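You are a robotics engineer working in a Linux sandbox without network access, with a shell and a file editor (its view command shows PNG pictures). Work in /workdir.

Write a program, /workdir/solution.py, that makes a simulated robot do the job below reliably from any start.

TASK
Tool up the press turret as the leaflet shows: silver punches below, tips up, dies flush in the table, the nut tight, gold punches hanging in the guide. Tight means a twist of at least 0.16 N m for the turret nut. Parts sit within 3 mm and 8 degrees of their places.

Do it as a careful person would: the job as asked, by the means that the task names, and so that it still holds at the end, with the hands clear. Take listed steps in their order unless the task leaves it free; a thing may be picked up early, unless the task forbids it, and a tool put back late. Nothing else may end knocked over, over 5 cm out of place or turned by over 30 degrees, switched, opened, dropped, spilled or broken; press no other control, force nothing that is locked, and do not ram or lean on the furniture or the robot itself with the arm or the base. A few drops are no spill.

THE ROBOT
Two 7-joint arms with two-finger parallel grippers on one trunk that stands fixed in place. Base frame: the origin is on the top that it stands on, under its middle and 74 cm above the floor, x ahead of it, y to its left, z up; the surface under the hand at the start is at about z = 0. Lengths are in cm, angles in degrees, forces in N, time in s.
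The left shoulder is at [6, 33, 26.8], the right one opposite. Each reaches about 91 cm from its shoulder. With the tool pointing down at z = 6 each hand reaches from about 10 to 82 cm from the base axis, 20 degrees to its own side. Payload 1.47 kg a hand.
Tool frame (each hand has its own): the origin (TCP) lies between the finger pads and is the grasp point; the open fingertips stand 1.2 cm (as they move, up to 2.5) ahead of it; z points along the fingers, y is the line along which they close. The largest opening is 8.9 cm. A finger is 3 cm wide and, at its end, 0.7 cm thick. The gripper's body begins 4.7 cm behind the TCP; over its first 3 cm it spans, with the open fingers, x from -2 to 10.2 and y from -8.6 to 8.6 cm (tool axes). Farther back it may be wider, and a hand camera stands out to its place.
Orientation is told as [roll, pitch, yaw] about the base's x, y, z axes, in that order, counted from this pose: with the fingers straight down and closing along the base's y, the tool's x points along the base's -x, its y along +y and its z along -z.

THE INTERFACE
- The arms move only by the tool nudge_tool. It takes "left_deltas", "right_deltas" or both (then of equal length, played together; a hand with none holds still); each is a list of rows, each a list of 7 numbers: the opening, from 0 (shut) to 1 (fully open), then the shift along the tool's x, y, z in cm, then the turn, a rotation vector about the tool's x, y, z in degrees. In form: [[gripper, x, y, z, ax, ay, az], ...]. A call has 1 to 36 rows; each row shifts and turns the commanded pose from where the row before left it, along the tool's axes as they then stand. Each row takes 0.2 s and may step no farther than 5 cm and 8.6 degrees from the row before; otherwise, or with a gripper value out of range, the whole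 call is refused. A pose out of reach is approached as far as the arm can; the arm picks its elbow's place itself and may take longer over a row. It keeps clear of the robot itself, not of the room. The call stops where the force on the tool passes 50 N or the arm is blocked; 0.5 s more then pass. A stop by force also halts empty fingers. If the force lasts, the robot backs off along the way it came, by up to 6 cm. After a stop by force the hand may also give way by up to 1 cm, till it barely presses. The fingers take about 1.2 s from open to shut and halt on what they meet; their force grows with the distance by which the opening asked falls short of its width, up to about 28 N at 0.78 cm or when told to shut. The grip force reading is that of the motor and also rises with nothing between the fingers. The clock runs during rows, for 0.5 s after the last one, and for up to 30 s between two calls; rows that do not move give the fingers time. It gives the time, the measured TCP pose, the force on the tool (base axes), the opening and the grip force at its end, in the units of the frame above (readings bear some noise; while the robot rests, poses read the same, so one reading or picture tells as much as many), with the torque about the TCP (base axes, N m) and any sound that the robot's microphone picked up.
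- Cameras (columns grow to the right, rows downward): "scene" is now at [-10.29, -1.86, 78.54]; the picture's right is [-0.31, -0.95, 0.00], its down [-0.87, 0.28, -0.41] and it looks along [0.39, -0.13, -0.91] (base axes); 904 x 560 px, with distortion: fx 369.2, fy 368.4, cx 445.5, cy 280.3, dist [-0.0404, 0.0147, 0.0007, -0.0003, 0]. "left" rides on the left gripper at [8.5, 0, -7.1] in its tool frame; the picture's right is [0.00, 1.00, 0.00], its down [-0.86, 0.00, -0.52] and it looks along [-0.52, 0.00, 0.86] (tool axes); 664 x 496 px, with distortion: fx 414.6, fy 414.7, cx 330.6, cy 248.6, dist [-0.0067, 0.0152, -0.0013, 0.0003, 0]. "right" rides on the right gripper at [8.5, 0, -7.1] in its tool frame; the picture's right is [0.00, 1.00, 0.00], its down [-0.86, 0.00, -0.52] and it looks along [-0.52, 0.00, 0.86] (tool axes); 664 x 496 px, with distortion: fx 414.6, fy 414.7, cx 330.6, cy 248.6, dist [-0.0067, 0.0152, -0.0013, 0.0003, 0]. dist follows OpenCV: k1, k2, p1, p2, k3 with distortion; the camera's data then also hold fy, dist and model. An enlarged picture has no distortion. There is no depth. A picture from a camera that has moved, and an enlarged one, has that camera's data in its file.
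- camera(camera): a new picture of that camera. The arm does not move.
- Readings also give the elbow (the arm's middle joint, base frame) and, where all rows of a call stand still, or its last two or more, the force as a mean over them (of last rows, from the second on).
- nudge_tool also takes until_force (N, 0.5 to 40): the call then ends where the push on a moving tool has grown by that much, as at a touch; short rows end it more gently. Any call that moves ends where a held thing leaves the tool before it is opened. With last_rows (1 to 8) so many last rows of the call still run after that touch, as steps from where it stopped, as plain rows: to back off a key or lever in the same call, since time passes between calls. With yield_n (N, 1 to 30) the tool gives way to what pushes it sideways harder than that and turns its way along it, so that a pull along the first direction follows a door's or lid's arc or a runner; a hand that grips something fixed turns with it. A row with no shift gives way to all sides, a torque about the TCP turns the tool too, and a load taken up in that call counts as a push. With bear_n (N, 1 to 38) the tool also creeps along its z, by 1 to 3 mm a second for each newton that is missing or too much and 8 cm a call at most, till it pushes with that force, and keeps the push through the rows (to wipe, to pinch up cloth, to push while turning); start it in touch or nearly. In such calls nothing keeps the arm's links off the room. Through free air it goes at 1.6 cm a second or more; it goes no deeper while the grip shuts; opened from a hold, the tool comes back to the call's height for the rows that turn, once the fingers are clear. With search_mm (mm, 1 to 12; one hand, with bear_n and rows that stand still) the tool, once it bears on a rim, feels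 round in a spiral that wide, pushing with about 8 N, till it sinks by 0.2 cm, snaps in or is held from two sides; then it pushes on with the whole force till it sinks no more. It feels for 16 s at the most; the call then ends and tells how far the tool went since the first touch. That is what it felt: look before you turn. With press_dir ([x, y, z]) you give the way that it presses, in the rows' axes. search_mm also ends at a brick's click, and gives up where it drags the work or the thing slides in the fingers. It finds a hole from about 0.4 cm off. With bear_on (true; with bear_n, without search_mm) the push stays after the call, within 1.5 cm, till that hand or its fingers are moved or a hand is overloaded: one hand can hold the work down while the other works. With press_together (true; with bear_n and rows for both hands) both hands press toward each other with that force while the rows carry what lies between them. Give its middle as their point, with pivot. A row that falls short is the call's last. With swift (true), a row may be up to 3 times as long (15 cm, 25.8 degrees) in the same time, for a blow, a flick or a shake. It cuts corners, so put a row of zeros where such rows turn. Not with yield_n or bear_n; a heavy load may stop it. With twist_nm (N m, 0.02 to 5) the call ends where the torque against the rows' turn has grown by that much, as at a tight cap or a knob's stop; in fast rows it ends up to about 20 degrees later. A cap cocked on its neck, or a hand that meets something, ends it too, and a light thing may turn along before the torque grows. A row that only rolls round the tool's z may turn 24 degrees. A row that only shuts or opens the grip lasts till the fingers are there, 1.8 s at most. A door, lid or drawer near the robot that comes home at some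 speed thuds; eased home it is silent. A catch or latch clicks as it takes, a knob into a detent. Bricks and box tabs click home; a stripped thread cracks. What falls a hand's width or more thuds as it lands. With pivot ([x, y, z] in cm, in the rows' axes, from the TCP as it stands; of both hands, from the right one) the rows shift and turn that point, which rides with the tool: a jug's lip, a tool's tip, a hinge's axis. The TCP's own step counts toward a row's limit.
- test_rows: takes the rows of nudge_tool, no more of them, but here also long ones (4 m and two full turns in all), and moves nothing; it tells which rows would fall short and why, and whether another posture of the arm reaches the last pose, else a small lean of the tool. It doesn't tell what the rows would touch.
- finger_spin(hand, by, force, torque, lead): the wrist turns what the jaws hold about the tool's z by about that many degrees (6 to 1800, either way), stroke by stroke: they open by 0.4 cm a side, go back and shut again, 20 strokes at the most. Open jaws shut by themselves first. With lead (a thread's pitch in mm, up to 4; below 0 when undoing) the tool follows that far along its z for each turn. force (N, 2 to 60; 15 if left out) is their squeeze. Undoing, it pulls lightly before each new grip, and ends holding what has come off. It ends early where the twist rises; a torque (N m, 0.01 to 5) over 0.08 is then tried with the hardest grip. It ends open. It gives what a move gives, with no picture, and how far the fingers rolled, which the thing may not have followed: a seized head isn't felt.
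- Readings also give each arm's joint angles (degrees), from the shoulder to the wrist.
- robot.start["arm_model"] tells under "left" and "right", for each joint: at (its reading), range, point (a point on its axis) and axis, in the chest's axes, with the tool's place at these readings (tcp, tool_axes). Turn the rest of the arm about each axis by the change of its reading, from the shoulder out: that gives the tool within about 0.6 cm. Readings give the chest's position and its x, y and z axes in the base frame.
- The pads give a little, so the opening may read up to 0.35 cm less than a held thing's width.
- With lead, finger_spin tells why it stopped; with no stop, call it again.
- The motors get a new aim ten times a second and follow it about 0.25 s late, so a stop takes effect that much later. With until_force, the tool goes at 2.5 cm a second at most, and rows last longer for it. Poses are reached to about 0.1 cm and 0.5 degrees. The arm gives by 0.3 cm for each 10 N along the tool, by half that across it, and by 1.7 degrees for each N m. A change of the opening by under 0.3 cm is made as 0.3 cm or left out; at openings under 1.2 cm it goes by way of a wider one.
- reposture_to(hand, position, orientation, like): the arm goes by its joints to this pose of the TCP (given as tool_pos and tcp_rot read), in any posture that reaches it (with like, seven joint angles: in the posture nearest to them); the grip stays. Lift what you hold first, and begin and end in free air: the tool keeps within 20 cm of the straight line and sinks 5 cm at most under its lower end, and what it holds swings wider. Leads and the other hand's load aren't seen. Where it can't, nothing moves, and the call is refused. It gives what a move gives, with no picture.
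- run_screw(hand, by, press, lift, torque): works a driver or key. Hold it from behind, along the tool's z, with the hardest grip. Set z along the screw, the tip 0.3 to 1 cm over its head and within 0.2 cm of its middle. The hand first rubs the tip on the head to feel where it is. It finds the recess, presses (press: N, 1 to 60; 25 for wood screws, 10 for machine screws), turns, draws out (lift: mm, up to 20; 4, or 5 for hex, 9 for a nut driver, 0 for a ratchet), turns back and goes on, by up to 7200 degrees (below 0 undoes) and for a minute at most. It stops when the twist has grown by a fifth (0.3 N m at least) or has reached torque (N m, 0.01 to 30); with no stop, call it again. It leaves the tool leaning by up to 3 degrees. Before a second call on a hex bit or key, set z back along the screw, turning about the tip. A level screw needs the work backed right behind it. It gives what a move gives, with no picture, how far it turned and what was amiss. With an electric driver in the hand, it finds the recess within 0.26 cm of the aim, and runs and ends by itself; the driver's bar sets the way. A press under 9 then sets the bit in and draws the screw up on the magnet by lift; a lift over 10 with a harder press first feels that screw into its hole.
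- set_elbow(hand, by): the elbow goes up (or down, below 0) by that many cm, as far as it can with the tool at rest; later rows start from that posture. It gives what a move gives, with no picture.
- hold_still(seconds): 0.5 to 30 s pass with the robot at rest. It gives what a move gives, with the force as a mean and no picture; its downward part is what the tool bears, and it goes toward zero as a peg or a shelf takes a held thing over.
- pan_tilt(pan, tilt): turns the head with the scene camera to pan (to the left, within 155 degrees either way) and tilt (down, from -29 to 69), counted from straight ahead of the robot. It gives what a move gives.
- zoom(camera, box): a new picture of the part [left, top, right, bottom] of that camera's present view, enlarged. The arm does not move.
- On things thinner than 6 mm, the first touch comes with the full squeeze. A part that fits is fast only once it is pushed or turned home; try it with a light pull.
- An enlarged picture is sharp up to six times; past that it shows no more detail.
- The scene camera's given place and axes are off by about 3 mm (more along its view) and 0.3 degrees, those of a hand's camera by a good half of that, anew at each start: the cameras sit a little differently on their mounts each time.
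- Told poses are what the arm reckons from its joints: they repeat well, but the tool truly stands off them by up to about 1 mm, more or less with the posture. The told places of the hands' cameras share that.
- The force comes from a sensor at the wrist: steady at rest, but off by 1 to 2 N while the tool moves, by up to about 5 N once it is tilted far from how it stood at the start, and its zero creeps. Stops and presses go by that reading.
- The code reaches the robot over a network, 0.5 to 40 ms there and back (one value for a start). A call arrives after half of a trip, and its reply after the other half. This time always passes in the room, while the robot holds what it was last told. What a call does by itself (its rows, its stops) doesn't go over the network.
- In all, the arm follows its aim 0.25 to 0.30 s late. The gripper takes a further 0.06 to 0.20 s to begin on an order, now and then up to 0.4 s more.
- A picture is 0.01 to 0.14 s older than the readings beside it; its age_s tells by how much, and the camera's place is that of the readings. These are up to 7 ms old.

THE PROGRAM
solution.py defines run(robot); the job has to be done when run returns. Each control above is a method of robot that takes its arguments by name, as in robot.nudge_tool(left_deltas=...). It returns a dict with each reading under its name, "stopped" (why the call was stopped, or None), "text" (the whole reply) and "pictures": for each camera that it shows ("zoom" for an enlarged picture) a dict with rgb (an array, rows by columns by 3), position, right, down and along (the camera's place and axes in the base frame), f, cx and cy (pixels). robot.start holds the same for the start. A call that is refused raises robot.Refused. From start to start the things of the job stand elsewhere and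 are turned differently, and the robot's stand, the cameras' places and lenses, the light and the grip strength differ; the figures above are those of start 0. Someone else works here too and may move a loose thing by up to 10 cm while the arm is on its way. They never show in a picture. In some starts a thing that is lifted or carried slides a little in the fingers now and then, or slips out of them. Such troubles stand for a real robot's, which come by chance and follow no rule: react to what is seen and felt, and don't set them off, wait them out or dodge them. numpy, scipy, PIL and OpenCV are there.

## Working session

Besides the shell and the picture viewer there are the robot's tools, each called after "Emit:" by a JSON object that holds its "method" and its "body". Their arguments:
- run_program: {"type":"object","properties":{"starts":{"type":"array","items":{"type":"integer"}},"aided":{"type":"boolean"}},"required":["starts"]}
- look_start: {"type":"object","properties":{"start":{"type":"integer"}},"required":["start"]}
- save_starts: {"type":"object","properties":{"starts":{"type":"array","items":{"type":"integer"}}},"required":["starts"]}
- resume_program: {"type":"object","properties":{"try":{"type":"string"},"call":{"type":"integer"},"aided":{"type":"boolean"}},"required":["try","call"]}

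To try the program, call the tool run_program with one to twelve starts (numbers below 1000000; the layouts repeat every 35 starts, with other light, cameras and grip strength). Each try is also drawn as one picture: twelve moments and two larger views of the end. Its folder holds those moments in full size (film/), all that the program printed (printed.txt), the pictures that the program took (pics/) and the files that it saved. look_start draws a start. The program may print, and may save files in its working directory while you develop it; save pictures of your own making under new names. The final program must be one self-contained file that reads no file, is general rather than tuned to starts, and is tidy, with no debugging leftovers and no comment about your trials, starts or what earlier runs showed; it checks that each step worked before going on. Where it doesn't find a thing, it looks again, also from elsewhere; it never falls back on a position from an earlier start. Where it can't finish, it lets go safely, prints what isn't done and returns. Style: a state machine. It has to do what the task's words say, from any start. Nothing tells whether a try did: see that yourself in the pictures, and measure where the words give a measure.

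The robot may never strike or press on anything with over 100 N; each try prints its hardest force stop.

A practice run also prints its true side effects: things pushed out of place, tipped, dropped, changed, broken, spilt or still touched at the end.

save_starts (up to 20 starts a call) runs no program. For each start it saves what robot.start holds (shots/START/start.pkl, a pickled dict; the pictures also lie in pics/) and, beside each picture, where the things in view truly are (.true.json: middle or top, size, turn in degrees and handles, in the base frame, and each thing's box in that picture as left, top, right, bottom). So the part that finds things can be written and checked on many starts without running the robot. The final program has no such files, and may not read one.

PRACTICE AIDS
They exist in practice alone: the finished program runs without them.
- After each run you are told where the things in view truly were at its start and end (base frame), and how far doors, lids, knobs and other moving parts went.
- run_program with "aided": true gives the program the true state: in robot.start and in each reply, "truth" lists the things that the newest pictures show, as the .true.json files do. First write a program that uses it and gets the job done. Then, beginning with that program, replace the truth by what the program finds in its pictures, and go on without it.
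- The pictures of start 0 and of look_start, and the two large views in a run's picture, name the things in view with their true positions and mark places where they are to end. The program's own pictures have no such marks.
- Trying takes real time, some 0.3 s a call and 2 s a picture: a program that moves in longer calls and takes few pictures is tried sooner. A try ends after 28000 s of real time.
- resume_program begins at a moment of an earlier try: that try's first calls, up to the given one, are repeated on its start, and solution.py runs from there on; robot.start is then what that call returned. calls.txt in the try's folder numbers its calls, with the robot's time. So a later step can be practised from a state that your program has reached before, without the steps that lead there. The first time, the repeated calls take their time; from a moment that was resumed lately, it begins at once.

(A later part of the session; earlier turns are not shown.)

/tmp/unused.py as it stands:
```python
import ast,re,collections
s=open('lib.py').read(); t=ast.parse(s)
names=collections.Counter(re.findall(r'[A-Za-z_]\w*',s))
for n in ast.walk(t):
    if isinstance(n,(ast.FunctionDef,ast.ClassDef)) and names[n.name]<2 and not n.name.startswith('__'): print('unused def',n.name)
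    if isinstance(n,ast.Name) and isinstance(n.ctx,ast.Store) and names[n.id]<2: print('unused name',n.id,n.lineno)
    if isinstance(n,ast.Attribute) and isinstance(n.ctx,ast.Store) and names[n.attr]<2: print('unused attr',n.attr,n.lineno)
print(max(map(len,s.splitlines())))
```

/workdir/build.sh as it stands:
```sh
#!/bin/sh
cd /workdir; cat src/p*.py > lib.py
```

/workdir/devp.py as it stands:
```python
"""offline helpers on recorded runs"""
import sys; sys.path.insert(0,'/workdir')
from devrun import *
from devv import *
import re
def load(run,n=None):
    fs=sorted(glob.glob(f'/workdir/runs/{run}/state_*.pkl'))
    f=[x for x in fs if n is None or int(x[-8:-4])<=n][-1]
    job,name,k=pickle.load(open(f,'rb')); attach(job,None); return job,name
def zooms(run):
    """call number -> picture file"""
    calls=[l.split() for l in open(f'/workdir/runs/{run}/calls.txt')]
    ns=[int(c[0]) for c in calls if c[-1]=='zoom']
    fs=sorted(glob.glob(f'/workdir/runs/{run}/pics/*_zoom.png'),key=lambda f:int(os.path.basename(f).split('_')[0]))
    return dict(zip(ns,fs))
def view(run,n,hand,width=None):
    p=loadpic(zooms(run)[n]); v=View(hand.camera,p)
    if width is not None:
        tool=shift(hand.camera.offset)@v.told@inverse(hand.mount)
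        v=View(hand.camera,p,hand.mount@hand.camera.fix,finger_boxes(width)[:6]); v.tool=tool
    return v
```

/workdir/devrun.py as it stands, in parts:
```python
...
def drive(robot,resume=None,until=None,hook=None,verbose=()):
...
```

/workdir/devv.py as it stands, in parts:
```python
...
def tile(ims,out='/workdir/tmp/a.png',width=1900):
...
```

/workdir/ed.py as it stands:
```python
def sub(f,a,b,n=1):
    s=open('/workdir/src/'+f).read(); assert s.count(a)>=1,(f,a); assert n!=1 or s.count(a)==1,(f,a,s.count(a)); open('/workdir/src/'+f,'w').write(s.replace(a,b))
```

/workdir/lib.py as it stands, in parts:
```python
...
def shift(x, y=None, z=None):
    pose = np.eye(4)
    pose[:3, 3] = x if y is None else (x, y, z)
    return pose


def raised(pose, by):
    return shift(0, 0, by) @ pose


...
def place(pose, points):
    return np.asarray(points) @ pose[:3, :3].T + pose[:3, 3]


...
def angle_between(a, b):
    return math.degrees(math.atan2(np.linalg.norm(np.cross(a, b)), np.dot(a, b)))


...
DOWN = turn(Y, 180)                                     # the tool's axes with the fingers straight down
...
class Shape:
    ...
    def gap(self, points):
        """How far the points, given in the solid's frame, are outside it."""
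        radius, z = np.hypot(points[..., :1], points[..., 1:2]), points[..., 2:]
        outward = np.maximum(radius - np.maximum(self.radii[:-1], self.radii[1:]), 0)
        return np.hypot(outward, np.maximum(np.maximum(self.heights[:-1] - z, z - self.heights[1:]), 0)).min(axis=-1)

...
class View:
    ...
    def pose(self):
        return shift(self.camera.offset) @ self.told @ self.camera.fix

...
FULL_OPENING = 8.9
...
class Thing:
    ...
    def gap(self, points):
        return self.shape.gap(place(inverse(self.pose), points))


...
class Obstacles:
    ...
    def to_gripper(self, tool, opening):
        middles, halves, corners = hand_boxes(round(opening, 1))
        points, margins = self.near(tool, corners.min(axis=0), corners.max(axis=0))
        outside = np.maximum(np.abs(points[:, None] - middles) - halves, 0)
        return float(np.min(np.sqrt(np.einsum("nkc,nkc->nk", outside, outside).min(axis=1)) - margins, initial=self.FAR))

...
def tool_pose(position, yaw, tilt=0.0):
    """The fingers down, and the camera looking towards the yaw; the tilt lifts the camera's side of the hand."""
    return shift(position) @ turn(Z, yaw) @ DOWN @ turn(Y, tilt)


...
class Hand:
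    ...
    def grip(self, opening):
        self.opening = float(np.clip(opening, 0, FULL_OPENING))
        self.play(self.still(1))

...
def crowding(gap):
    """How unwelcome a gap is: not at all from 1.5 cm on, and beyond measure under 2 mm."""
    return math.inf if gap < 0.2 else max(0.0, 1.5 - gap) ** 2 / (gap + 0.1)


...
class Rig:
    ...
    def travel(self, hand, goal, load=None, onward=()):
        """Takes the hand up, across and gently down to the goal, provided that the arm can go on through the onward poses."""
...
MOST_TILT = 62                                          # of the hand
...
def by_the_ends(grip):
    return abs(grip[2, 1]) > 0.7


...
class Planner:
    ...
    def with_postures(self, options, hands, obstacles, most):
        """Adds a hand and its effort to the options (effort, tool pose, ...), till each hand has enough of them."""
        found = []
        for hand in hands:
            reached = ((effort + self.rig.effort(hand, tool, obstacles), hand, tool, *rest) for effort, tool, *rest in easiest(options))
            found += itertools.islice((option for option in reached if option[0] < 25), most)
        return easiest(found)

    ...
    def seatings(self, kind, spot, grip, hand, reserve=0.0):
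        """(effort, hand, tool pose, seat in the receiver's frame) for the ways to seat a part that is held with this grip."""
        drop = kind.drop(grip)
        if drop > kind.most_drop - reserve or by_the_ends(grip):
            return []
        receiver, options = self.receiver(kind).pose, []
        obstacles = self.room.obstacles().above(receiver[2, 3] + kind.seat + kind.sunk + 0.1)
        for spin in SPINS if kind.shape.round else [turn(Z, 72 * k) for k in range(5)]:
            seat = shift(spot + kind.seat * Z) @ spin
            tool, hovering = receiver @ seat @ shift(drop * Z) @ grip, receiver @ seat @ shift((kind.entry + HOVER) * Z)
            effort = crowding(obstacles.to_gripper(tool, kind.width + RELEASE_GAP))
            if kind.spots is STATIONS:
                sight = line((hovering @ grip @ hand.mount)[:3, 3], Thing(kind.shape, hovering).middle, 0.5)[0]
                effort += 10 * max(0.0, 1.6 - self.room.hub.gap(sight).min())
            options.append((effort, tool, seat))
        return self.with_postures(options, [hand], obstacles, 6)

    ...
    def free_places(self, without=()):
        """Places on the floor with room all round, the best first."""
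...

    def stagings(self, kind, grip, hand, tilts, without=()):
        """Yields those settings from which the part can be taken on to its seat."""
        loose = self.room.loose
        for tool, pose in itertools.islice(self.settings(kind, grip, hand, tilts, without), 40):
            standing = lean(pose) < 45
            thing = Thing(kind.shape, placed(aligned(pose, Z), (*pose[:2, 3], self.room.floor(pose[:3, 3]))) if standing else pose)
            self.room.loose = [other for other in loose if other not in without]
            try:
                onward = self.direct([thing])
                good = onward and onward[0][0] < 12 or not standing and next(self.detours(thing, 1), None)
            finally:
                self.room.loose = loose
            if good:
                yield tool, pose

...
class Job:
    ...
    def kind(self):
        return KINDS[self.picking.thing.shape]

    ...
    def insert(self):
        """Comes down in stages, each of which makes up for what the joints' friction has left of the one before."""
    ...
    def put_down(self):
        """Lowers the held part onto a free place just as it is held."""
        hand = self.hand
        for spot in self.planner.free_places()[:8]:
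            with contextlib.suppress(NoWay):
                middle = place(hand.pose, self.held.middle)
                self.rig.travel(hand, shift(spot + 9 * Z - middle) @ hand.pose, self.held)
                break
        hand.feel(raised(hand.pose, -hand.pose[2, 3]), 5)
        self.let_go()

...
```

```bash
cd /workdir && cat > /tmp/e3.py <<'E'
import sys; sys.path.insert(0,'/workdir')
from ed import sub
sub('p9_plan.py','''        if drop > kind.most_drop - reserve or by_the_ends(grip):
''','''        if drop > kind.most_drop - reserve or angle_between(grip[:3, 2], -Z) > MOST_TILT:
''')
sub('p9_plan.py','''                effort += 10 * max(0.0, 1.6 - self.room.hub.gap(sight).min())
''','''                effort += crowding(self.room.hub.gap(sight).min() - 1.0)        # the post must not hide the part
''')
sub('p9_plan.py','''    def stagings(self, kind, grip, hand, tilts, without=()):
''','''    def plumb_poses(self, hand):
        """Poses of the tool that have the fingers straight down on a free place, with room for the whole arm."""
        obstacles = self.room.obstacles()
        tools = [tool_pose(spot + 3 * Z, yaw) for spot in self.free_places()[:8] for yaw in range(0, 360, 45)]
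        options = [(crowding(obstacles.to_gripper(tool, FULL_OPENING)) + 0.01 * rank, tool) for rank, tool in enumerate(tools)]
        return [tool for _, _, tool in self.with_postures(options, [hand], obstacles, 24)]

    def stagings(self, kind, grip, hand, tilts, without=()):
''')
sub('pa_job.py','''        """Lowers the held part onto a free place just as it is held."""
        hand = self.hand
        for spot in self.planner.free_places()[:8]:
            with contextlib.suppress(NoWay):
                middle = place(hand.pose, self.held.middle)
                self.rig.travel(hand, shift(spot + 9 * Z - middle) @ hand.pose, self.held)
                break
''','''        """Lowers the held part onto a free place, however it lies in the fingers."""
        hand = self.hand
        for tool in self.planner.plumb_poses(hand):
            with contextlib.suppress(NoWay):
                self.rig.travel(hand, raised(tool, 7), self.held, onward=[tool])
                break
''')
E
python3 /tmp/e3.py && ./build.sh && python3 /tmp/unused.py && grep -n "by_the_ends" lib.py; python3 - <<'E'
import sys; sys.path.insert(0,'/workdir')
from devp import *
for f in sorted(glob.glob('runs/039_start25/state_*.pkl')):
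    job,name,k=pickle.load(open(f,'rb'))
    if name=='carry': print(k,job.kind.shape.name,job.hand.side,end='; ')
E
(timeout 280 python3 t35.py 5 25 LOWER,UPPER > tmp/a.txt 2>&1 &); timeout 280 python3 t35.py 6 30 DIE,NUT; sleep 1; cat tmp/a.txt
```

```text
138
1426:def by_the_ends(grip):
1437:    if by_the_ends(grip):
1562:        obstacles, width = self.room.obstacles(without), kind.shape.length if by_the_ends(grip) else kind.width
1829:        self.held, self.tries = Thing(self.kind.shape, pose if by_the_ends(picking.grip) else between_fingers(pose)), 0
231 lower punch right; 268 lower punch right; 407 lower punch left; 480 lower punch right; 526 lower punch left; 577 lower punch right; 603 die table right; 628 die right; 683 die left; 716 die left; 748 die left; 798 die right; 822 punch guide right; 848 nut right; 874 upper punch right; 897 upper punch right; 921 upper punch right; 1101 upper punch right; 1159 upper punch left; nut hub y -13 [10.48  5.94  1.6 ] tilt 90 dir -111 via [90] w3.2 18 s
nut hub y 17 [15.32  5.82  1.6 ] tilt 90 dir 162 via [0, 10.0, 20] w3.2 19 s
('die', 'via [0, 12.5, 25] w2.4') 12
('die', 'via [90] w1.80003') 2
('nut', 'via [0, 10.0, 20] w3.2') 4
('nut', 'via [90] w3.2') 12
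upper punch hub y 17 [ 1.21 -9.78  0.79] tilt 86 dir -93 none 2 s
lower punch hub y 17 [-3.42 12.01  0.79] tilt 94 dir -51 via [94] w1.4 62 s
```

```bash
cd /workdir && cat tmp/a.txt | tail -8; cat > solution.py <<'E'
import sys; sys.path.insert(0,'/workdir')
from devrun import *
T0=time.time()
def hook(job,state):
    job.searches=0; job.n0=len(job.room.fitted)
    print('PUT DOWN'); job.put_down(); print('at',job.hand.pose[:3,3]); job.shaken=True
    return job.recover
def until(job,state): return time.time()-T0>1500 or len(job.room.fitted)>job.n0
def run(robot): drive(robot,until=until,hook=hook,resume='/workdir/runs/039_start25/state_0748.pkl')
E
```

```text
upper punch hub y 17 [ 1.21 -9.78  0.79] tilt 86 dir -93 none 2 s
lower punch hub y 17 [-3.42 12.01  0.79] tilt 94 dir -51 via [94] w1.4 62 s
```

Emit:
{"method": "resume_program", "body": {"try": "039_start25", "call": 748, "aided": true}}

```text
start 25: the program ran to its end; ended at 1050 s after 116 calls; force stops 0; side effects: none; picture: runs/047_start25/film.png
truly, at the start (base frame, cm): die table middle [40.5, 5.5, 4.4], turned -21.0 degrees; punch guide middle [37.4, -10.2, 2.6], turned -90.0 degrees; lower punch middle [26.3, 33.0, 4.2], turned -74.0 degrees; turret die middle [37.5, 26.5, 1.7], turned -90.0 degrees; upper punch middle [19.8, -6.8, 4.2], turned -151.0 degrees; lower punch middle [31.9, 32.7, 4.2], turned -78.0 degrees; turret die middle [41.9, 33.7, 1.7], turned 153.0 degrees; upper punch middle [24.5, 1.6, 4.2], turned 125.0 degrees; turret die middle [42.8, 40.1, 1.7], turned -120.0 degrees; upper punch middle [19.0, 6.0, 4.2], turned 126.0 degrees; lower punch middle [33.2, 36.8, 4.2], turned 152.0 degrees; upper punch middle [25.1, -5.5, 4.2], turned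 -39.0 degrees; turret die middle [35.6, 41.0, 1.7], turned 102.0 degrees; upper punch middle [20.0, -13.9, 4.2], turned 21.0 degrees; turret nut middle [40.8, 18.3, 1.7], turned 136.0 degrees; turret leaflet middle [58.5, 17.0, 13.3], turned -90.0 degrees
truly, at the end (base frame, cm): die table middle [25.5, 17.0, 10.2], turned -18.0 degrees; punch guide middle [37.4, -10.2, 2.6], turned -90.0 degrees; lower punch middle [25.5, 13.3, 5.8], turned -132.0 degrees; turret die middle [22.0, 15.9, 8.7], turned 82.0 degrees; upper punch middle [19.8, -6.8, 4.2], turned -151.0 degrees; lower punch middle [29.0, 15.9, 5.8], turned -80.0 degrees; turret die middle [23.4, 20.0, 8.7], turned -131.0 degrees; upper punch middle [24.5, 1.6, 4.2], turned 125.0 degrees; lower punch middle [22.0, 15.9, 5.8], turned -52.0 degrees; turret die middle [27.6, 20.0, 8.7], turned -140.0 degrees; upper punch middle [19.0, 6.0, 4.2], turned 126.0 degrees; lower punch middle [23.3, 20.0, 5.8], turned 44.0 degrees; upper punch middle [25.1, -5.5, 4.2], turned -39.0 degrees; lower punch middle [27.6, 20.0, 5.8], turned -173.0 degrees; turret die middle [25.5, 13.3, 8.7], turned -76.0 degrees; upper punch middle [20.0, -13.9, 4.2], turned 21.0 degrees
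left: {'die': 1, 'punch guide': 1, 'nut': 1, 'upper punch': 5} setbacks 1 real 157 {'low': 45.98, 'test_rows': 10, 'nudge_tool': 64, 'zoom': 27, 'set_elbow': 15}
```

```bash
cd /workdir; grep -v -E "^     [a-z]+ (punch|table|guide) |^     (die|nut) " runs/047_start25/log.txt | cut -c1-200 | head -40; ./build.sh; cp lib.py solution.py; mkdir -p bak/src_14; cp src/* bak/src_14
```

```text
PUT DOWN
      feel [754] at [38.93  5.14 10.79] err [-0.04  0.04 -0.01] F [ 0.2  0.1 -0.6] T [-0.04  0.04  0.  ] w 2.39 
   [755] nudge_tool: ["stopped in row 24 (left hand): the force on the tool changed by as much as was asked; the commanded pose now lies on the row's line, as far along as the tool got"]
      feel [755] at [38.93  5.21  4.4 ] err [0.   0.07 4.4 ] F [ 0.7  0.1 -0.5] T [-0.03  0.11  0.  ] w 2.39 stopped in row 24 (left hand): the force on the tool changed by as much as was asked; the c
      grip [756] at [38.94  5.2   4.41] err  F [0.6 0.  0. ] T [-0.02  0.09  0.01] w 3.15 
at [38.97  5.08 10.43]
== [757] t=948 real=27 recover  left
== [758] t=950 real=28 search  left
      feel [763] at [41.26 -7.79 31.38] err [ 0.08 -0.04  0.02] F [0.6 0.2 0.1] T [-0.05  0.1  -0.04] w 8.88 
      TRUTH [764] die table [25.5, 17.0, 10.2] tilt 0 yaw -18.0
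      TRUTH [764] punch guide [37.4, -10.2, 2.6] tilt 0 yaw -90.0
      TRUTH [764] lower punch [25.5, 13.3, 5.8] tilt 0 yaw -132.0
      TRUTH [764] turret die [22.0, 15.9, 8.7] tilt 0 yaw 82.0
      TRUTH [764] upper punch [19.8, -6.8, 4.2] tilt 0 yaw -151.0
      TRUTH [764] lower punch [29.0, 15.9, 5.8] tilt 0 yaw -80.0
      TRUTH [764] turret die [23.3, 20.0, 8.7] tilt 0 yaw -131.0
      TRUTH [764] upper punch [24.5, 1.6, 4.2] tilt 0 yaw 125.0
      TRUTH [764] turret die [38.8, 5.2, 1.7] tilt 0 yaw -178.0
      TRUTH [764] upper punch [19.0, 6.0, 4.2] tilt 0 yaw 126.0
      TRUTH [764] lower punch [23.3, 20.0, 5.8] tilt 0 yaw 44.0
      TRUTH [764] upper punch [25.1, -5.5, 4.2] tilt 0 yaw -39.0
      TRUTH [764] turret die [25.5, 13.3, 8.7] tilt 0 yaw -76.0
      TRUTH [764] upper punch [20.0, -13.9, 4.2] tilt 0 yaw 21.0
      TRUTH [764] turret nut [40.8, 18.3, 1.7] tilt 0 yaw 136.0
      feel [771] at [19.97  6.7  31.37] err [-0.01 -0.    0.02] F [0.7 0.1 0.1] T [-0.03  0.1  -0.05] w 8.88 
      TRUTH [772] turret hub [25.5, 17.0, 10.1] tilt 0 yaw -90.0
      TRUTH [773] lower punch [22.0, 15.9, 5.8] tilt 0 yaw -52.0
      feel [781] at [39.85 17.92 31.35] err [ 0.04 -0.01 -0.  ] F [0.7 0.  0. ] T [-0.02  0.11 -0.03] w 8.88 
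      TRUTH [785] lower punch [27.6, 20.0, 5.8] tilt 0 yaw -173.0
      feel [799] at [21.77 33.25 31.31] err [ 0.03  0.03 -0.04] F [0.6 0.2 0.1] T [-0.06  0.09 -0.02] w 8.88 
      TRUTH [801] turret die [24.9, 38.3, 1.7] tilt 0 yaw -122.0
      feel [809] at [41.06 46.21 31.31] err [-0.03 -0.05 -0.04] F [ 0.5 -0.2  0. ] T [ 0.01  0.09 -0.02] w 8.88 
      feel [819] at [18.04 59.28 31.33] err [-0.02  0.07 -0.02] F [ 0.5 -0.1  0.3] T [ 0.    0.11 -0.03] w 8.88 
      fit survey mat: [29.97 17.08  0.81] lean 0.0 yaw 0.1 score 0.89/0.00 moved [ 0.02 -0.01  0.  ] [-0.   -0.   -0.01]
      fit follow_turret die table: [25.49 17.1   6.66] lean 0.1 yaw 53.7 score 0.54/0.00 moved [0.06 0.01 0.06] [ 0.07 -0.02 -0.  ]
== [823] t=994 real=84 choose  left
     plan die [38.86  5.27  1.71] right yaw -162 lean 7 4.4 None
== [823] t=994 real=84 approach  left
      feel [833] at [23.04 60.   38.8 ] err [ 0.03 -0.   -0.  ] F [0.4 0.1 0.3] T [-0.05  0.08  0.  ] w 8.88 
      feel [844] at [39.22  5.31 10.32] err [ 0.08 -0.05  0.  ] F [-0.2  0.  -0.2] T [-0.01 -0.01  0.  ] w 4.41 
```

Emit:
{"method": "run_program", "body": {"starts": [86,117,123,129,133,143], "aided": false}}

```text
start 86: the program ran to its end; ended at 1589 s after 1163 calls; force stops 0; side effects: none; picture: runs/048_start86/film.png
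truly, at the start (base frame, cm): die table middle [40.6, -26.8, 4.4], turned -91.0 degrees; punch guide middle [37.4, -40.2, 2.6], turned -90.0 degrees; lower punch middle [24.0, 0.8, 4.2], turned -161.0 degrees; turret die middle [43.9, 10.7, 1.3], turned -151.0 degrees; upper punch middle [28.8, -23.5, 4.2], turned -90.0 degrees; lower punch middle [20.9, -3.1, 4.2], turned -157.0 degrees; turret die middle [39.0, -18.1, 1.7], turned 83.0 degrees; upper punch middle [22.3, -32.2, 4.2], turned 151.0 degrees; lower punch middle [20.4, 13.7, 4.2], turned -118.0 degrees; turret die middle [37.2, -12.4, 1.7], turned -51.0 degrees; upper punch middle [28.8, -33.5, 4.2], turned -90.0 degrees; lower punch middle [39.4, 9.2, 4.2], turned 35.0 degrees; turret die middle [44.0, 20.0, 1.3], turned 157.0 degrees; upper punch middle [24.5, -25.8, 4.2], turned 46.0 degrees; lower punch middle [33.0, 14.3, 4.2], turned -147.0 degrees; turret die middle [34.7, 6.7, 1.7], turned 165.0 degrees
truly, at the end (base frame, cm): die table middle [25.5, -13.0, 10.2], turned -90.0 degrees; punch guide middle [25.5, -13.0, 15.6], turned -18.0 degrees; turret die middle [29.0, -14.1, 8.7], turned -175.0 degrees; upper punch middle [23.3, -10.0, 13.4], turned -106.0 degrees; turret die middle [22.0, -14.1, 8.7], turned -2.0 degrees; upper punch middle [27.7, -10.0, 13.4], turned 150.0 degrees; turret die middle [25.6, -16.7, 8.7], turned -145.0 degrees; upper punch middle [25.6, -16.8, 13.4], turned 74.0 degrees; lower punch middle [23.3, -10.0, 5.8], turned -128.0 degrees; turret die middle [27.6, -10.0, 8.7], turned -55.0 degrees; upper punch middle [22.0, -14.2, 13.4], turned 38.0 degrees; turret die middle [23.3, -10.0, 8.7], turned -18.0 degrees; upper punch middle [29.1, -14.2, 13.4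], turned 18.0 degrees; turret nut middle [25.5, -13.0, 18.3], turned -150.0 degrees
The turret is tooled up.

start 117: the program ran to its end; ended at 1574 s after 1114 calls; force stops 0; side effects: none; picture: runs/048_start117/film.png
truly, at the start (base frame, cm): die table middle [39.7, -23.0, 4.4], turned -32.0 degrees; punch guide middle [37.4, -40.2, 2.6], turned -90.0 degrees; lower punch middle [34.1, -3.6, 4.2], turned 180.0 degrees; turret die middle [45.1, 5.3, 1.2], turned -92.0 degrees; upper punch middle [32.2, 2.9, 4.2], turned -98.0 degrees; lower punch middle [22.8, -23.6, 4.2], turned -153.0 degrees; turret die middle [41.6, 18.0, 1.7], turned 153.0 degrees; upper punch middle [22.0, -31.1, 4.2], turned 138.0 degrees; lower punch middle [34.4, 6.6, 4.2], turned -159.0 degrees; turret die middle [24.6, 7.6, 1.7], turned -152.0 degrees; lower punch middle [19.8, 11.4, 4.2], turned -172.0 degrees; turret die middle [37.5, 1.9, 1.7], turned -90.0 degrees; lower punch middle [29.0, 20.4, 4.2], turned 174.0 degrees; turret die middle [24.6, 13.9, 1.7], turned 127.0 degrees; turret nut middle [42.4, -10.6, 1.7], turned 126.0 degrees; work t-shirt middle [54.2, -51.7, 4.4], its own corners (two of the hem, then the upper outer ends) [[44.8, -52.6, 0.4], [55.2, -49.8, 0.2], [46.1, -64.6, 1.2], [47.3, -45.8, 0.1]], the middle of its top edge [65.2, -55.0, 0.4], 12% lying open
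truly, at the end (base frame, cm): die table middle [25.5, -13.0, 10.2], turned -18.0 degrees; punch guide middle [25.5, -13.0, 15.6], turned -17.0 degrees; lower punch middle [22.0, -14.1, 5.8], turned 4.0 degrees; turret die middle [29.0, -14.1, 8.7], turned 177.0 degrees; upper punch middle [22.0, -14.1, 13.4], turned 6.0 degrees; turret die middle [23.4, -10.0, 8.7], turned 73.0 degrees; upper punch middle [27.7, -9.9, 13.4], turned 173.0 degrees; lower punch middle [27.7, -10.0, 5.8], turned -141.0 degrees; upper punch middle [25.6, -16.7, 13.4], turned 72.0 degrees; turret die middle [22.1, -14.1, 8.7], turned -81.0 degrees; upper punch middle [23.3, -10.0, 13.4], turned -121.0 degrees; turret die middle [27.7, -10.0, 8.7], turned 177.0 degrees; upper punch middle [29.1, -14.1, 13.4], turned -121.0 degrees; turret nut middle [25.5, -13.0, 18.3], turned 129.0 degrees
The turret is tooled up.

start 123: the program ran to its end; ended at 1500 s after 1045 calls; force stops 0; side effects: none; picture: runs/048_start123/film.png
truly, at the start (base frame, cm): die table middle [37.4, -26.5, 4.4], turned -90.0 degrees; punch guide middle [37.4, -40.2, 2.6], turned -90.0 degrees; lower punch middle [34.8, -2.5, 4.2], turned -77.0 degrees; turret die middle [43.8, 11.9, 1.4], turned 100.0 degrees; lower punch middle [27.7, -0.3, 4.2], turned -145.0 degrees; turret die middle [32.7, 9.1, 1.7], turned -124.0 degrees; upper punch middle [19.3, -23.7, 4.2], turned 142.0 degrees; lower punch middle [24.2, 6.2, 4.2], turned 150.0 degrees; turret die middle [33.6, 4.6, 1.7], turned -32.0 degrees; upper punch middle [24.2, -27.3, 4.2], turned 20.0 degrees; lower punch middle [22.3, 10.2, 4.2], turned 96.0 degrees; turret die middle [43.9, 17.1, 1.3], turned 176.0 degrees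; upper punch middle [19.0, -31.9, 4.2], turned -127.0 degrees; lower punch middle [28.1, 28.2, 3.4], turned 90.0 degrees; turret die middle [35.7, 17.6, 1.7], turned -122.0 degrees; turret nut middle [42.3, -1.2, 1.7], turned -136.0 degrees
truly, at the end (base frame, cm): die table middle [25.5, -13.0, 10.2], turned -90.0 degrees; punch guide middle [25.5, -13.0, 15.6], turned 54.0 degrees; turret die middle [29.0, -14.1, 8.7], turned 104.0 degrees; upper punch middle [23.4, -9.9, 13.4], turned -154.0 degrees; turret die middle [25.5, -16.7, 8.7], turned 152.0 degrees; upper punch middle [29.1, -14.2, 13.4], turned 146.0 degrees; lower punch middle [25.5, -16.7, 5.8], turned 150.0 degrees; turret die middle [23.4, -10.0, 8.7], turned 163.0 degrees; upper punch middle [22.0, -14.2, 13.4], turned 67.0 degrees; lower punch middle [29.0, -14.1, 5.8], turned 76.0 degrees; turret die middle [27.6, -10.0, 8.7], turned 59.0 degrees; upper punch middle [27.8, -10.0, 13.4], turned -94.0 degrees; lower punch middle [22.0, -14.1, 5.8], turned -21.0 degrees; turret die middle [22.1, -14.1, 8.7], turned -169.0 degrees; upper punch middle [25.6, -16.6, 13.4], turned -121.0 degrees; turret nut middle [25.5, -13.0, 18.3], turned -150.0 degrees
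The turret is tooled up.

start 129: the program ran to its end; ended at 1984 s after 1490 calls; force stops 0; side effects: none; picture: runs/048_start129/film.png
truly, at the start (base frame, cm): die table middle [36.9, -32.3, 4.4], turned -85.0 degrees; punch guide middle [34.8, -48.0, 2.5], turned 85.0 degrees; lower punch middle [23.9, -3.0, 4.2], turned -130.0 degrees; turret die middle [44.0, 18.6, 1.3], turned 38.0 degrees; upper punch middle [36.4, 0.1, 4.2], turned 10.0 degrees; lower punch middle [31.8, 2.4, 4.2], turned -107.0 degrees; turret die middle [38.3, 12.6, 1.7], turned -50.0 degrees; upper punch middle [24.5, -30.3, 4.2], turned 44.0 degrees; lower punch middle [47.6, 4.8, 0.8], turned -96.0 degrees; turret die middle [39.4, -11.2, 1.7], turned -152.0 degrees; upper punch middle [27.4, -35.3, 4.2], turned -55.0 degrees; lower punch middle [19.5, 9.9, 4.2], turned -103.0 degrees; turret die middle [19.3, 4.9, 1.7], turned -148.0 degrees; upper punch middle [26.1, -22.5, 4.2], turned 75.0 degrees; lower punch middle [33.1, 14.9, 4.2], turned -153.0 degrees; turret die middle [33.4, 9.1, 1.7], turned -106.0 degrees
truly, at the end (base frame, cm): die table middle [25.5, -13.0, 10.2], turned -90.0 degrees; punch guide middle [25.5, -13.0, 15.6], turned 125.0 degrees; turret die middle [29.0, -14.1, 8.7], turned 172.0 degrees; upper punch middle [22.0, -14.1, 13.4], turned 121.0 degrees; turret die middle [22.0, -14.1, 8.7], turned 104.0 degrees; upper punch middle [23.4, -10.0, 13.4], turned 46.0 degrees; lower punch middle [29.0, -14.1, 5.8], turned 152.0 degrees; turret die middle [25.5, -16.7, 8.7], turned -108.0 degrees; upper punch middle [27.8, -10.0, 13.4], turned -62.0 degrees; turret die middle [27.7, -10.0, 8.7], turned -48.0 degrees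; upper punch middle [25.5, -16.7, 13.4], turned 76.0 degrees; lower punch middle [22.0, -14.1, 5.8], turned -46.0 degrees; turret die middle [23.4, -10.0, 8.7], turned 143.0 degrees; upper punch middle [29.0, -14.1, 13.4], turned 29.0 degrees; turret nut middle [25.5, -13.0, 18.3], turned -149.0 degrees
set_aside: the right hand did not get through: stopped in row 4 (right hand): the held thing left the tool; the commanded pose is now the measured one
carry: the right hand did not get through: stopped in row 3 (right hand): the held thing left the tool; the commanded pose is now the measured one
The turret is tooled up.

start 133: the program ran to its end; ended at 1615 s after 1123 calls; force stops 0; side effects: none; picture: runs/048_start133/film.png
truly, at the start (base frame, cm): die table middle [40.2, 5.7, 4.4], turned 146.0 degrees; punch guide middle [37.9, -16.4, 2.6], turned 179.0 degrees; lower punch middle [33.5, 29.5, 4.2], turned -78.0 degrees; turret die middle [45.1, 19.2, 1.2], turned -93.0 degrees; upper punch middle [19.5, 3.8, 4.2], turned 177.0 degrees; lower punch middle [36.0, 23.9, 4.2], turned -92.0 degrees; turret die middle [37.0, 34.7, 1.7], turned 48.0 degrees; upper punch middle [31.9, -8.8, 4.2], turned 97.0 degrees; lower punch middle [46.3, 32.5, 1.5], turned 55.0 degrees; turret die middle [41.5, 46.6, 1.7], turned -84.0 degrees; upper punch middle [24.2, 4.2, 4.2], turned -73.0 degrees; upper punch middle [23.5, -0.5, 4.2], turned -78.0 degrees; upper punch middle [25.6, -11.2, 4.2], turned -93.0 degrees; turret nut middle [37.0, 18.2, 1.7], turned 34.0 degrees; turret leaflet middle [58.5, 17.0, 13.3], turned -90.0 degrees; work t-shirt middle [54.2, -21.8, 4.4], its own corners (two of the hem, then the upper outer ends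) [[44.8, -22.6, 0.4], [55.2, -19.8, 0.2], [46.1, -34.6, 1.2], [47.3, -15.8, 0.1]], the middle of its top edge [65.2, -25.0, 0.4], 12% lying open
truly, at the end (base frame, cm): die table middle [25.5, 17.0, 10.2], turned -162.0 degrees; punch guide middle [25.5, 17.0, 15.6], turned -162.0 degrees; turret die middle [29.0, 15.9, 8.7], turned -98.0 degrees; upper punch middle [25.6, 13.3, 13.4], turned 167.0 degrees; lower punch middle [22.0, 15.9, 5.8], turned 123.0 degrees; turret die middle [25.6, 13.4, 8.7], turned -78.0 degrees; upper punch middle [27.7, 20.0, 13.4], turned 147.0 degrees; lower punch middle [29.0, 15.9, 5.8], turned 173.0 degrees; turret die middle [22.0, 15.9, 8.7], turned 102.0 degrees; upper punch middle [23.4, 20.1, 13.4], turned 29.0 degrees; turret die middle [23.4, 20.0, 8.7], turned 132.0 degrees; upper punch middle [22.1, 15.9, 13.4], turned 9.0 degrees; turret die middle [27.7, 20.0, 8.7], turned 132.0 degrees; upper punch middle [29.0, 15.9, 13.4], turned -15.0 degrees; turret nut middle [25.5, 17.0, 18.3], turned 89.0 degrees; film roll middle [15.0, -70.0, 17.0], turned 180.0 degrees
The turret is tooled up.

start 143: the program ran to its end; ended at 1917 s after 1373 calls; force stops 0; side effects: none; picture: runs/048_start143/film.png
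truly, at the start (base frame, cm): die table middle [37.4, -26.5, 4.4], turned -90.0 degrees; punch guide middle [37.4, -40.2, 2.6], turned -90.0 degrees; turret die middle [35.5, 13.3, 1.7], turned 18.0 degrees; upper punch middle [21.1, -5.0, 4.2], turned 176.0 degrees; lower punch middle [25.5, -3.2, 4.2], turned 151.0 degrees; turret die middle [24.8, 13.6, 1.7], turned 133.0 degrees; upper punch middle [31.1, -0.7, 4.2], turned 174.0 degrees; lower punch middle [26.1, 8.4, 4.2], turned 66.0 degrees; turret die middle [36.8, 2.0, 1.7], turned -10.0 degrees; upper punch middle [19.5, -27.7, 4.2], turned -2.0 degrees; lower punch middle [32.5, 7.4, 4.2], turned 140.0 degrees; turret die middle [41.7, -8.0, 1.7], turned 174.0 degrees; upper punch middle [23.9, -30.1, 4.2], turned -78.0 degrees; lower punch middle [32.9, 19.4, 4.2], turned -47.0 degrees; turret die middle [43.8, -1.0, 1.4], turned 173.0 degrees; upper punch middle [38.3, -47.8, 3.4], turned -83.0 degrees
truly, at the end (base frame, cm): die table middle [25.5, -13.0, 10.2], turned -162.0 degrees; punch guide middle [25.5, -13.0, 15.6], turned -20.0 degrees; lower punch middle [29.0, -14.2, 5.8], turned 176.0 degrees; turret die middle [25.5, -16.7, 8.7], turned 53.0 degrees; upper punch middle [29.1, -14.2, 13.4], turned 73.0 degrees; lower punch middle [27.7, -10.0, 5.8], turned -173.0 degrees; turret die middle [27.7, -10.0, 8.7], turned -135.0 degrees; upper punch middle [21.9, -14.1, 13.4], turned -171.0 degrees; lower punch middle [25.5, -16.7, 5.8], turned 147.0 degrees; turret die middle [22.0, -14.1, 8.7], turned 113.0 degrees; upper punch middle [27.8, -10.0, 13.4], turned 37.0 degrees; lower punch middle [22.0, -14.1, 5.8], turned -91.0 degrees; turret die middle [23.4, -10.0, 8.7], turned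 74.0 degrees; upper punch middle [25.4, -16.8, 13.4], turned 7.0 degrees; lower punch middle [23.3, -10.0, 5.8], turned 94.0 degrees; turret die middle [29.0, -14.2, 8.7], turned -27.0 degrees
line_up: the lower punch has left its place between the fingers
set_aside: the lower punch did not stay where it was put
The turret is tooled up.
```

```bash
cd /workdir; cat > ends.py <<'E'
import sys,glob
from devv import *
ims=[]
for d in sorted(glob.glob(f'/workdir/runs/{sys.argv[1]}_start*')):
    fs=sorted(glob.glob(d+'/film/*.png'))
    a=cv2.imread(fs[1])[60:380,80:600,::-1].copy(); b=cv2.imread(fs[-1])[60:380,80:600,::-1].copy()
    z=sorted(glob.glob(d+'/pics/*_zoom.png'),key=lambda f:int(f.split('/')[-1].split('_')[0]))[-1]
    c=cv2.resize(cv2.imread(z)[...,::-1],(427,320),interpolation=cv2.INTER_AREA)
    cv2.putText(a,d.split('_')[-1],(4,22),0,0.8,(255,0,0),2); ims+= [a,b,c]
tile(ims,width=1480)
E
python3 ends.py 048
```

```text
(no output)
```

View /workdir/tmp/a.png

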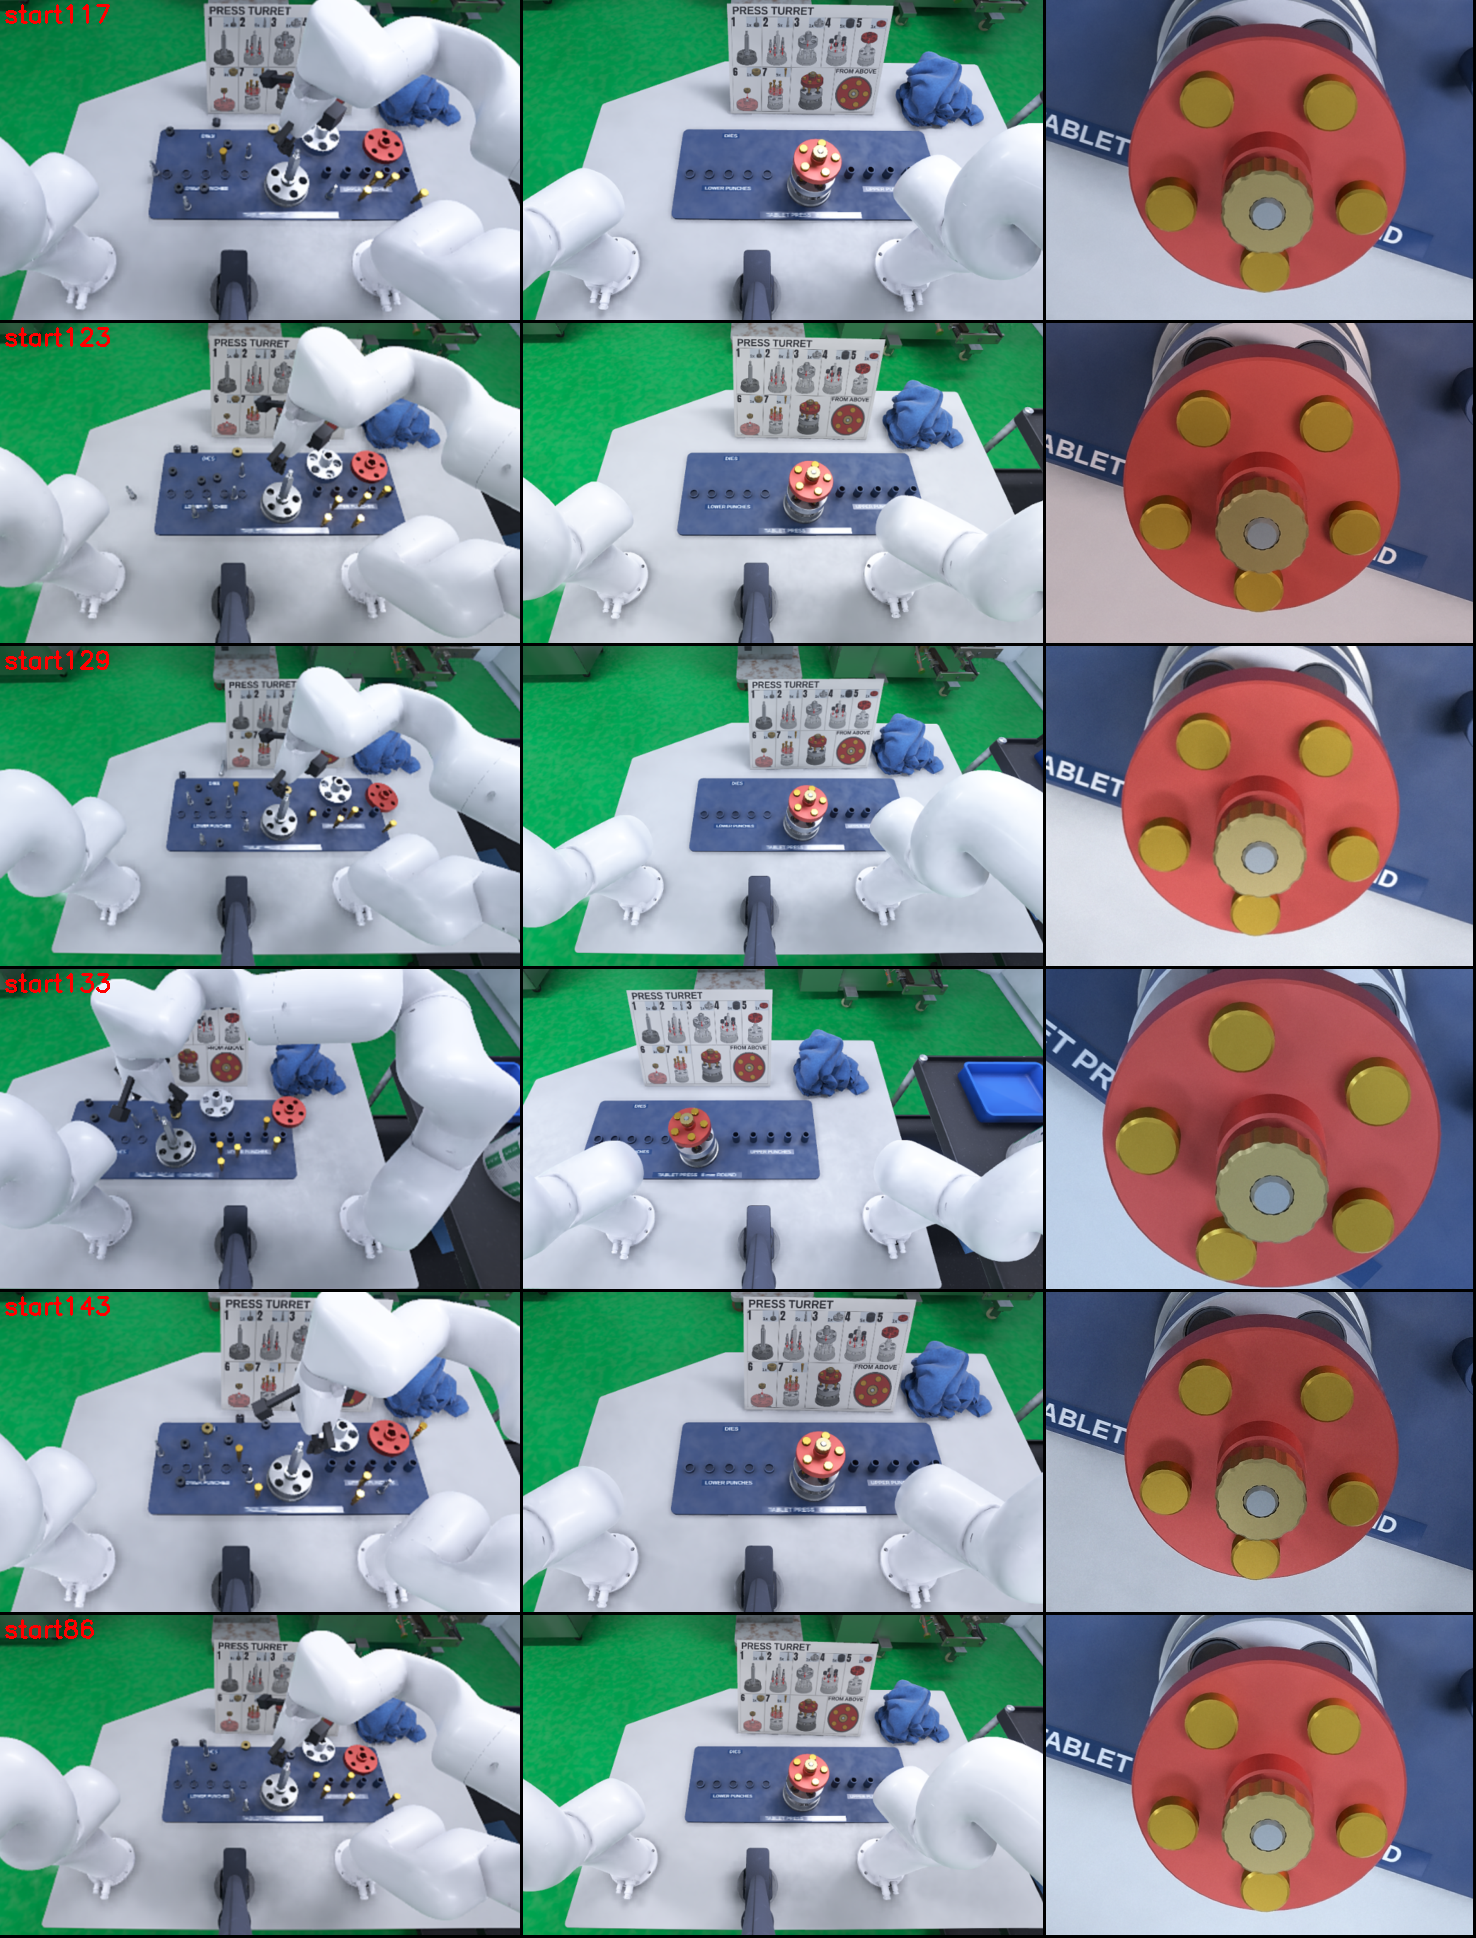

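```bash
cd /workdir && cmp solution.py lib.py && echo same && ls bak/src_14 && wc -l solution.py && ls runs | tail -5
```

```text
same
p0_head.py
p1_geom.py
p2_shapes.py
p3_vision.py
p4_arm.py
p5_room.py
p6_hand.py
p7_rig.py
p8_find.py
p9_plan.py
pa_job.py
2060 solution.py
048_start123
048_start129
048_start133
048_start143
048_start86
```

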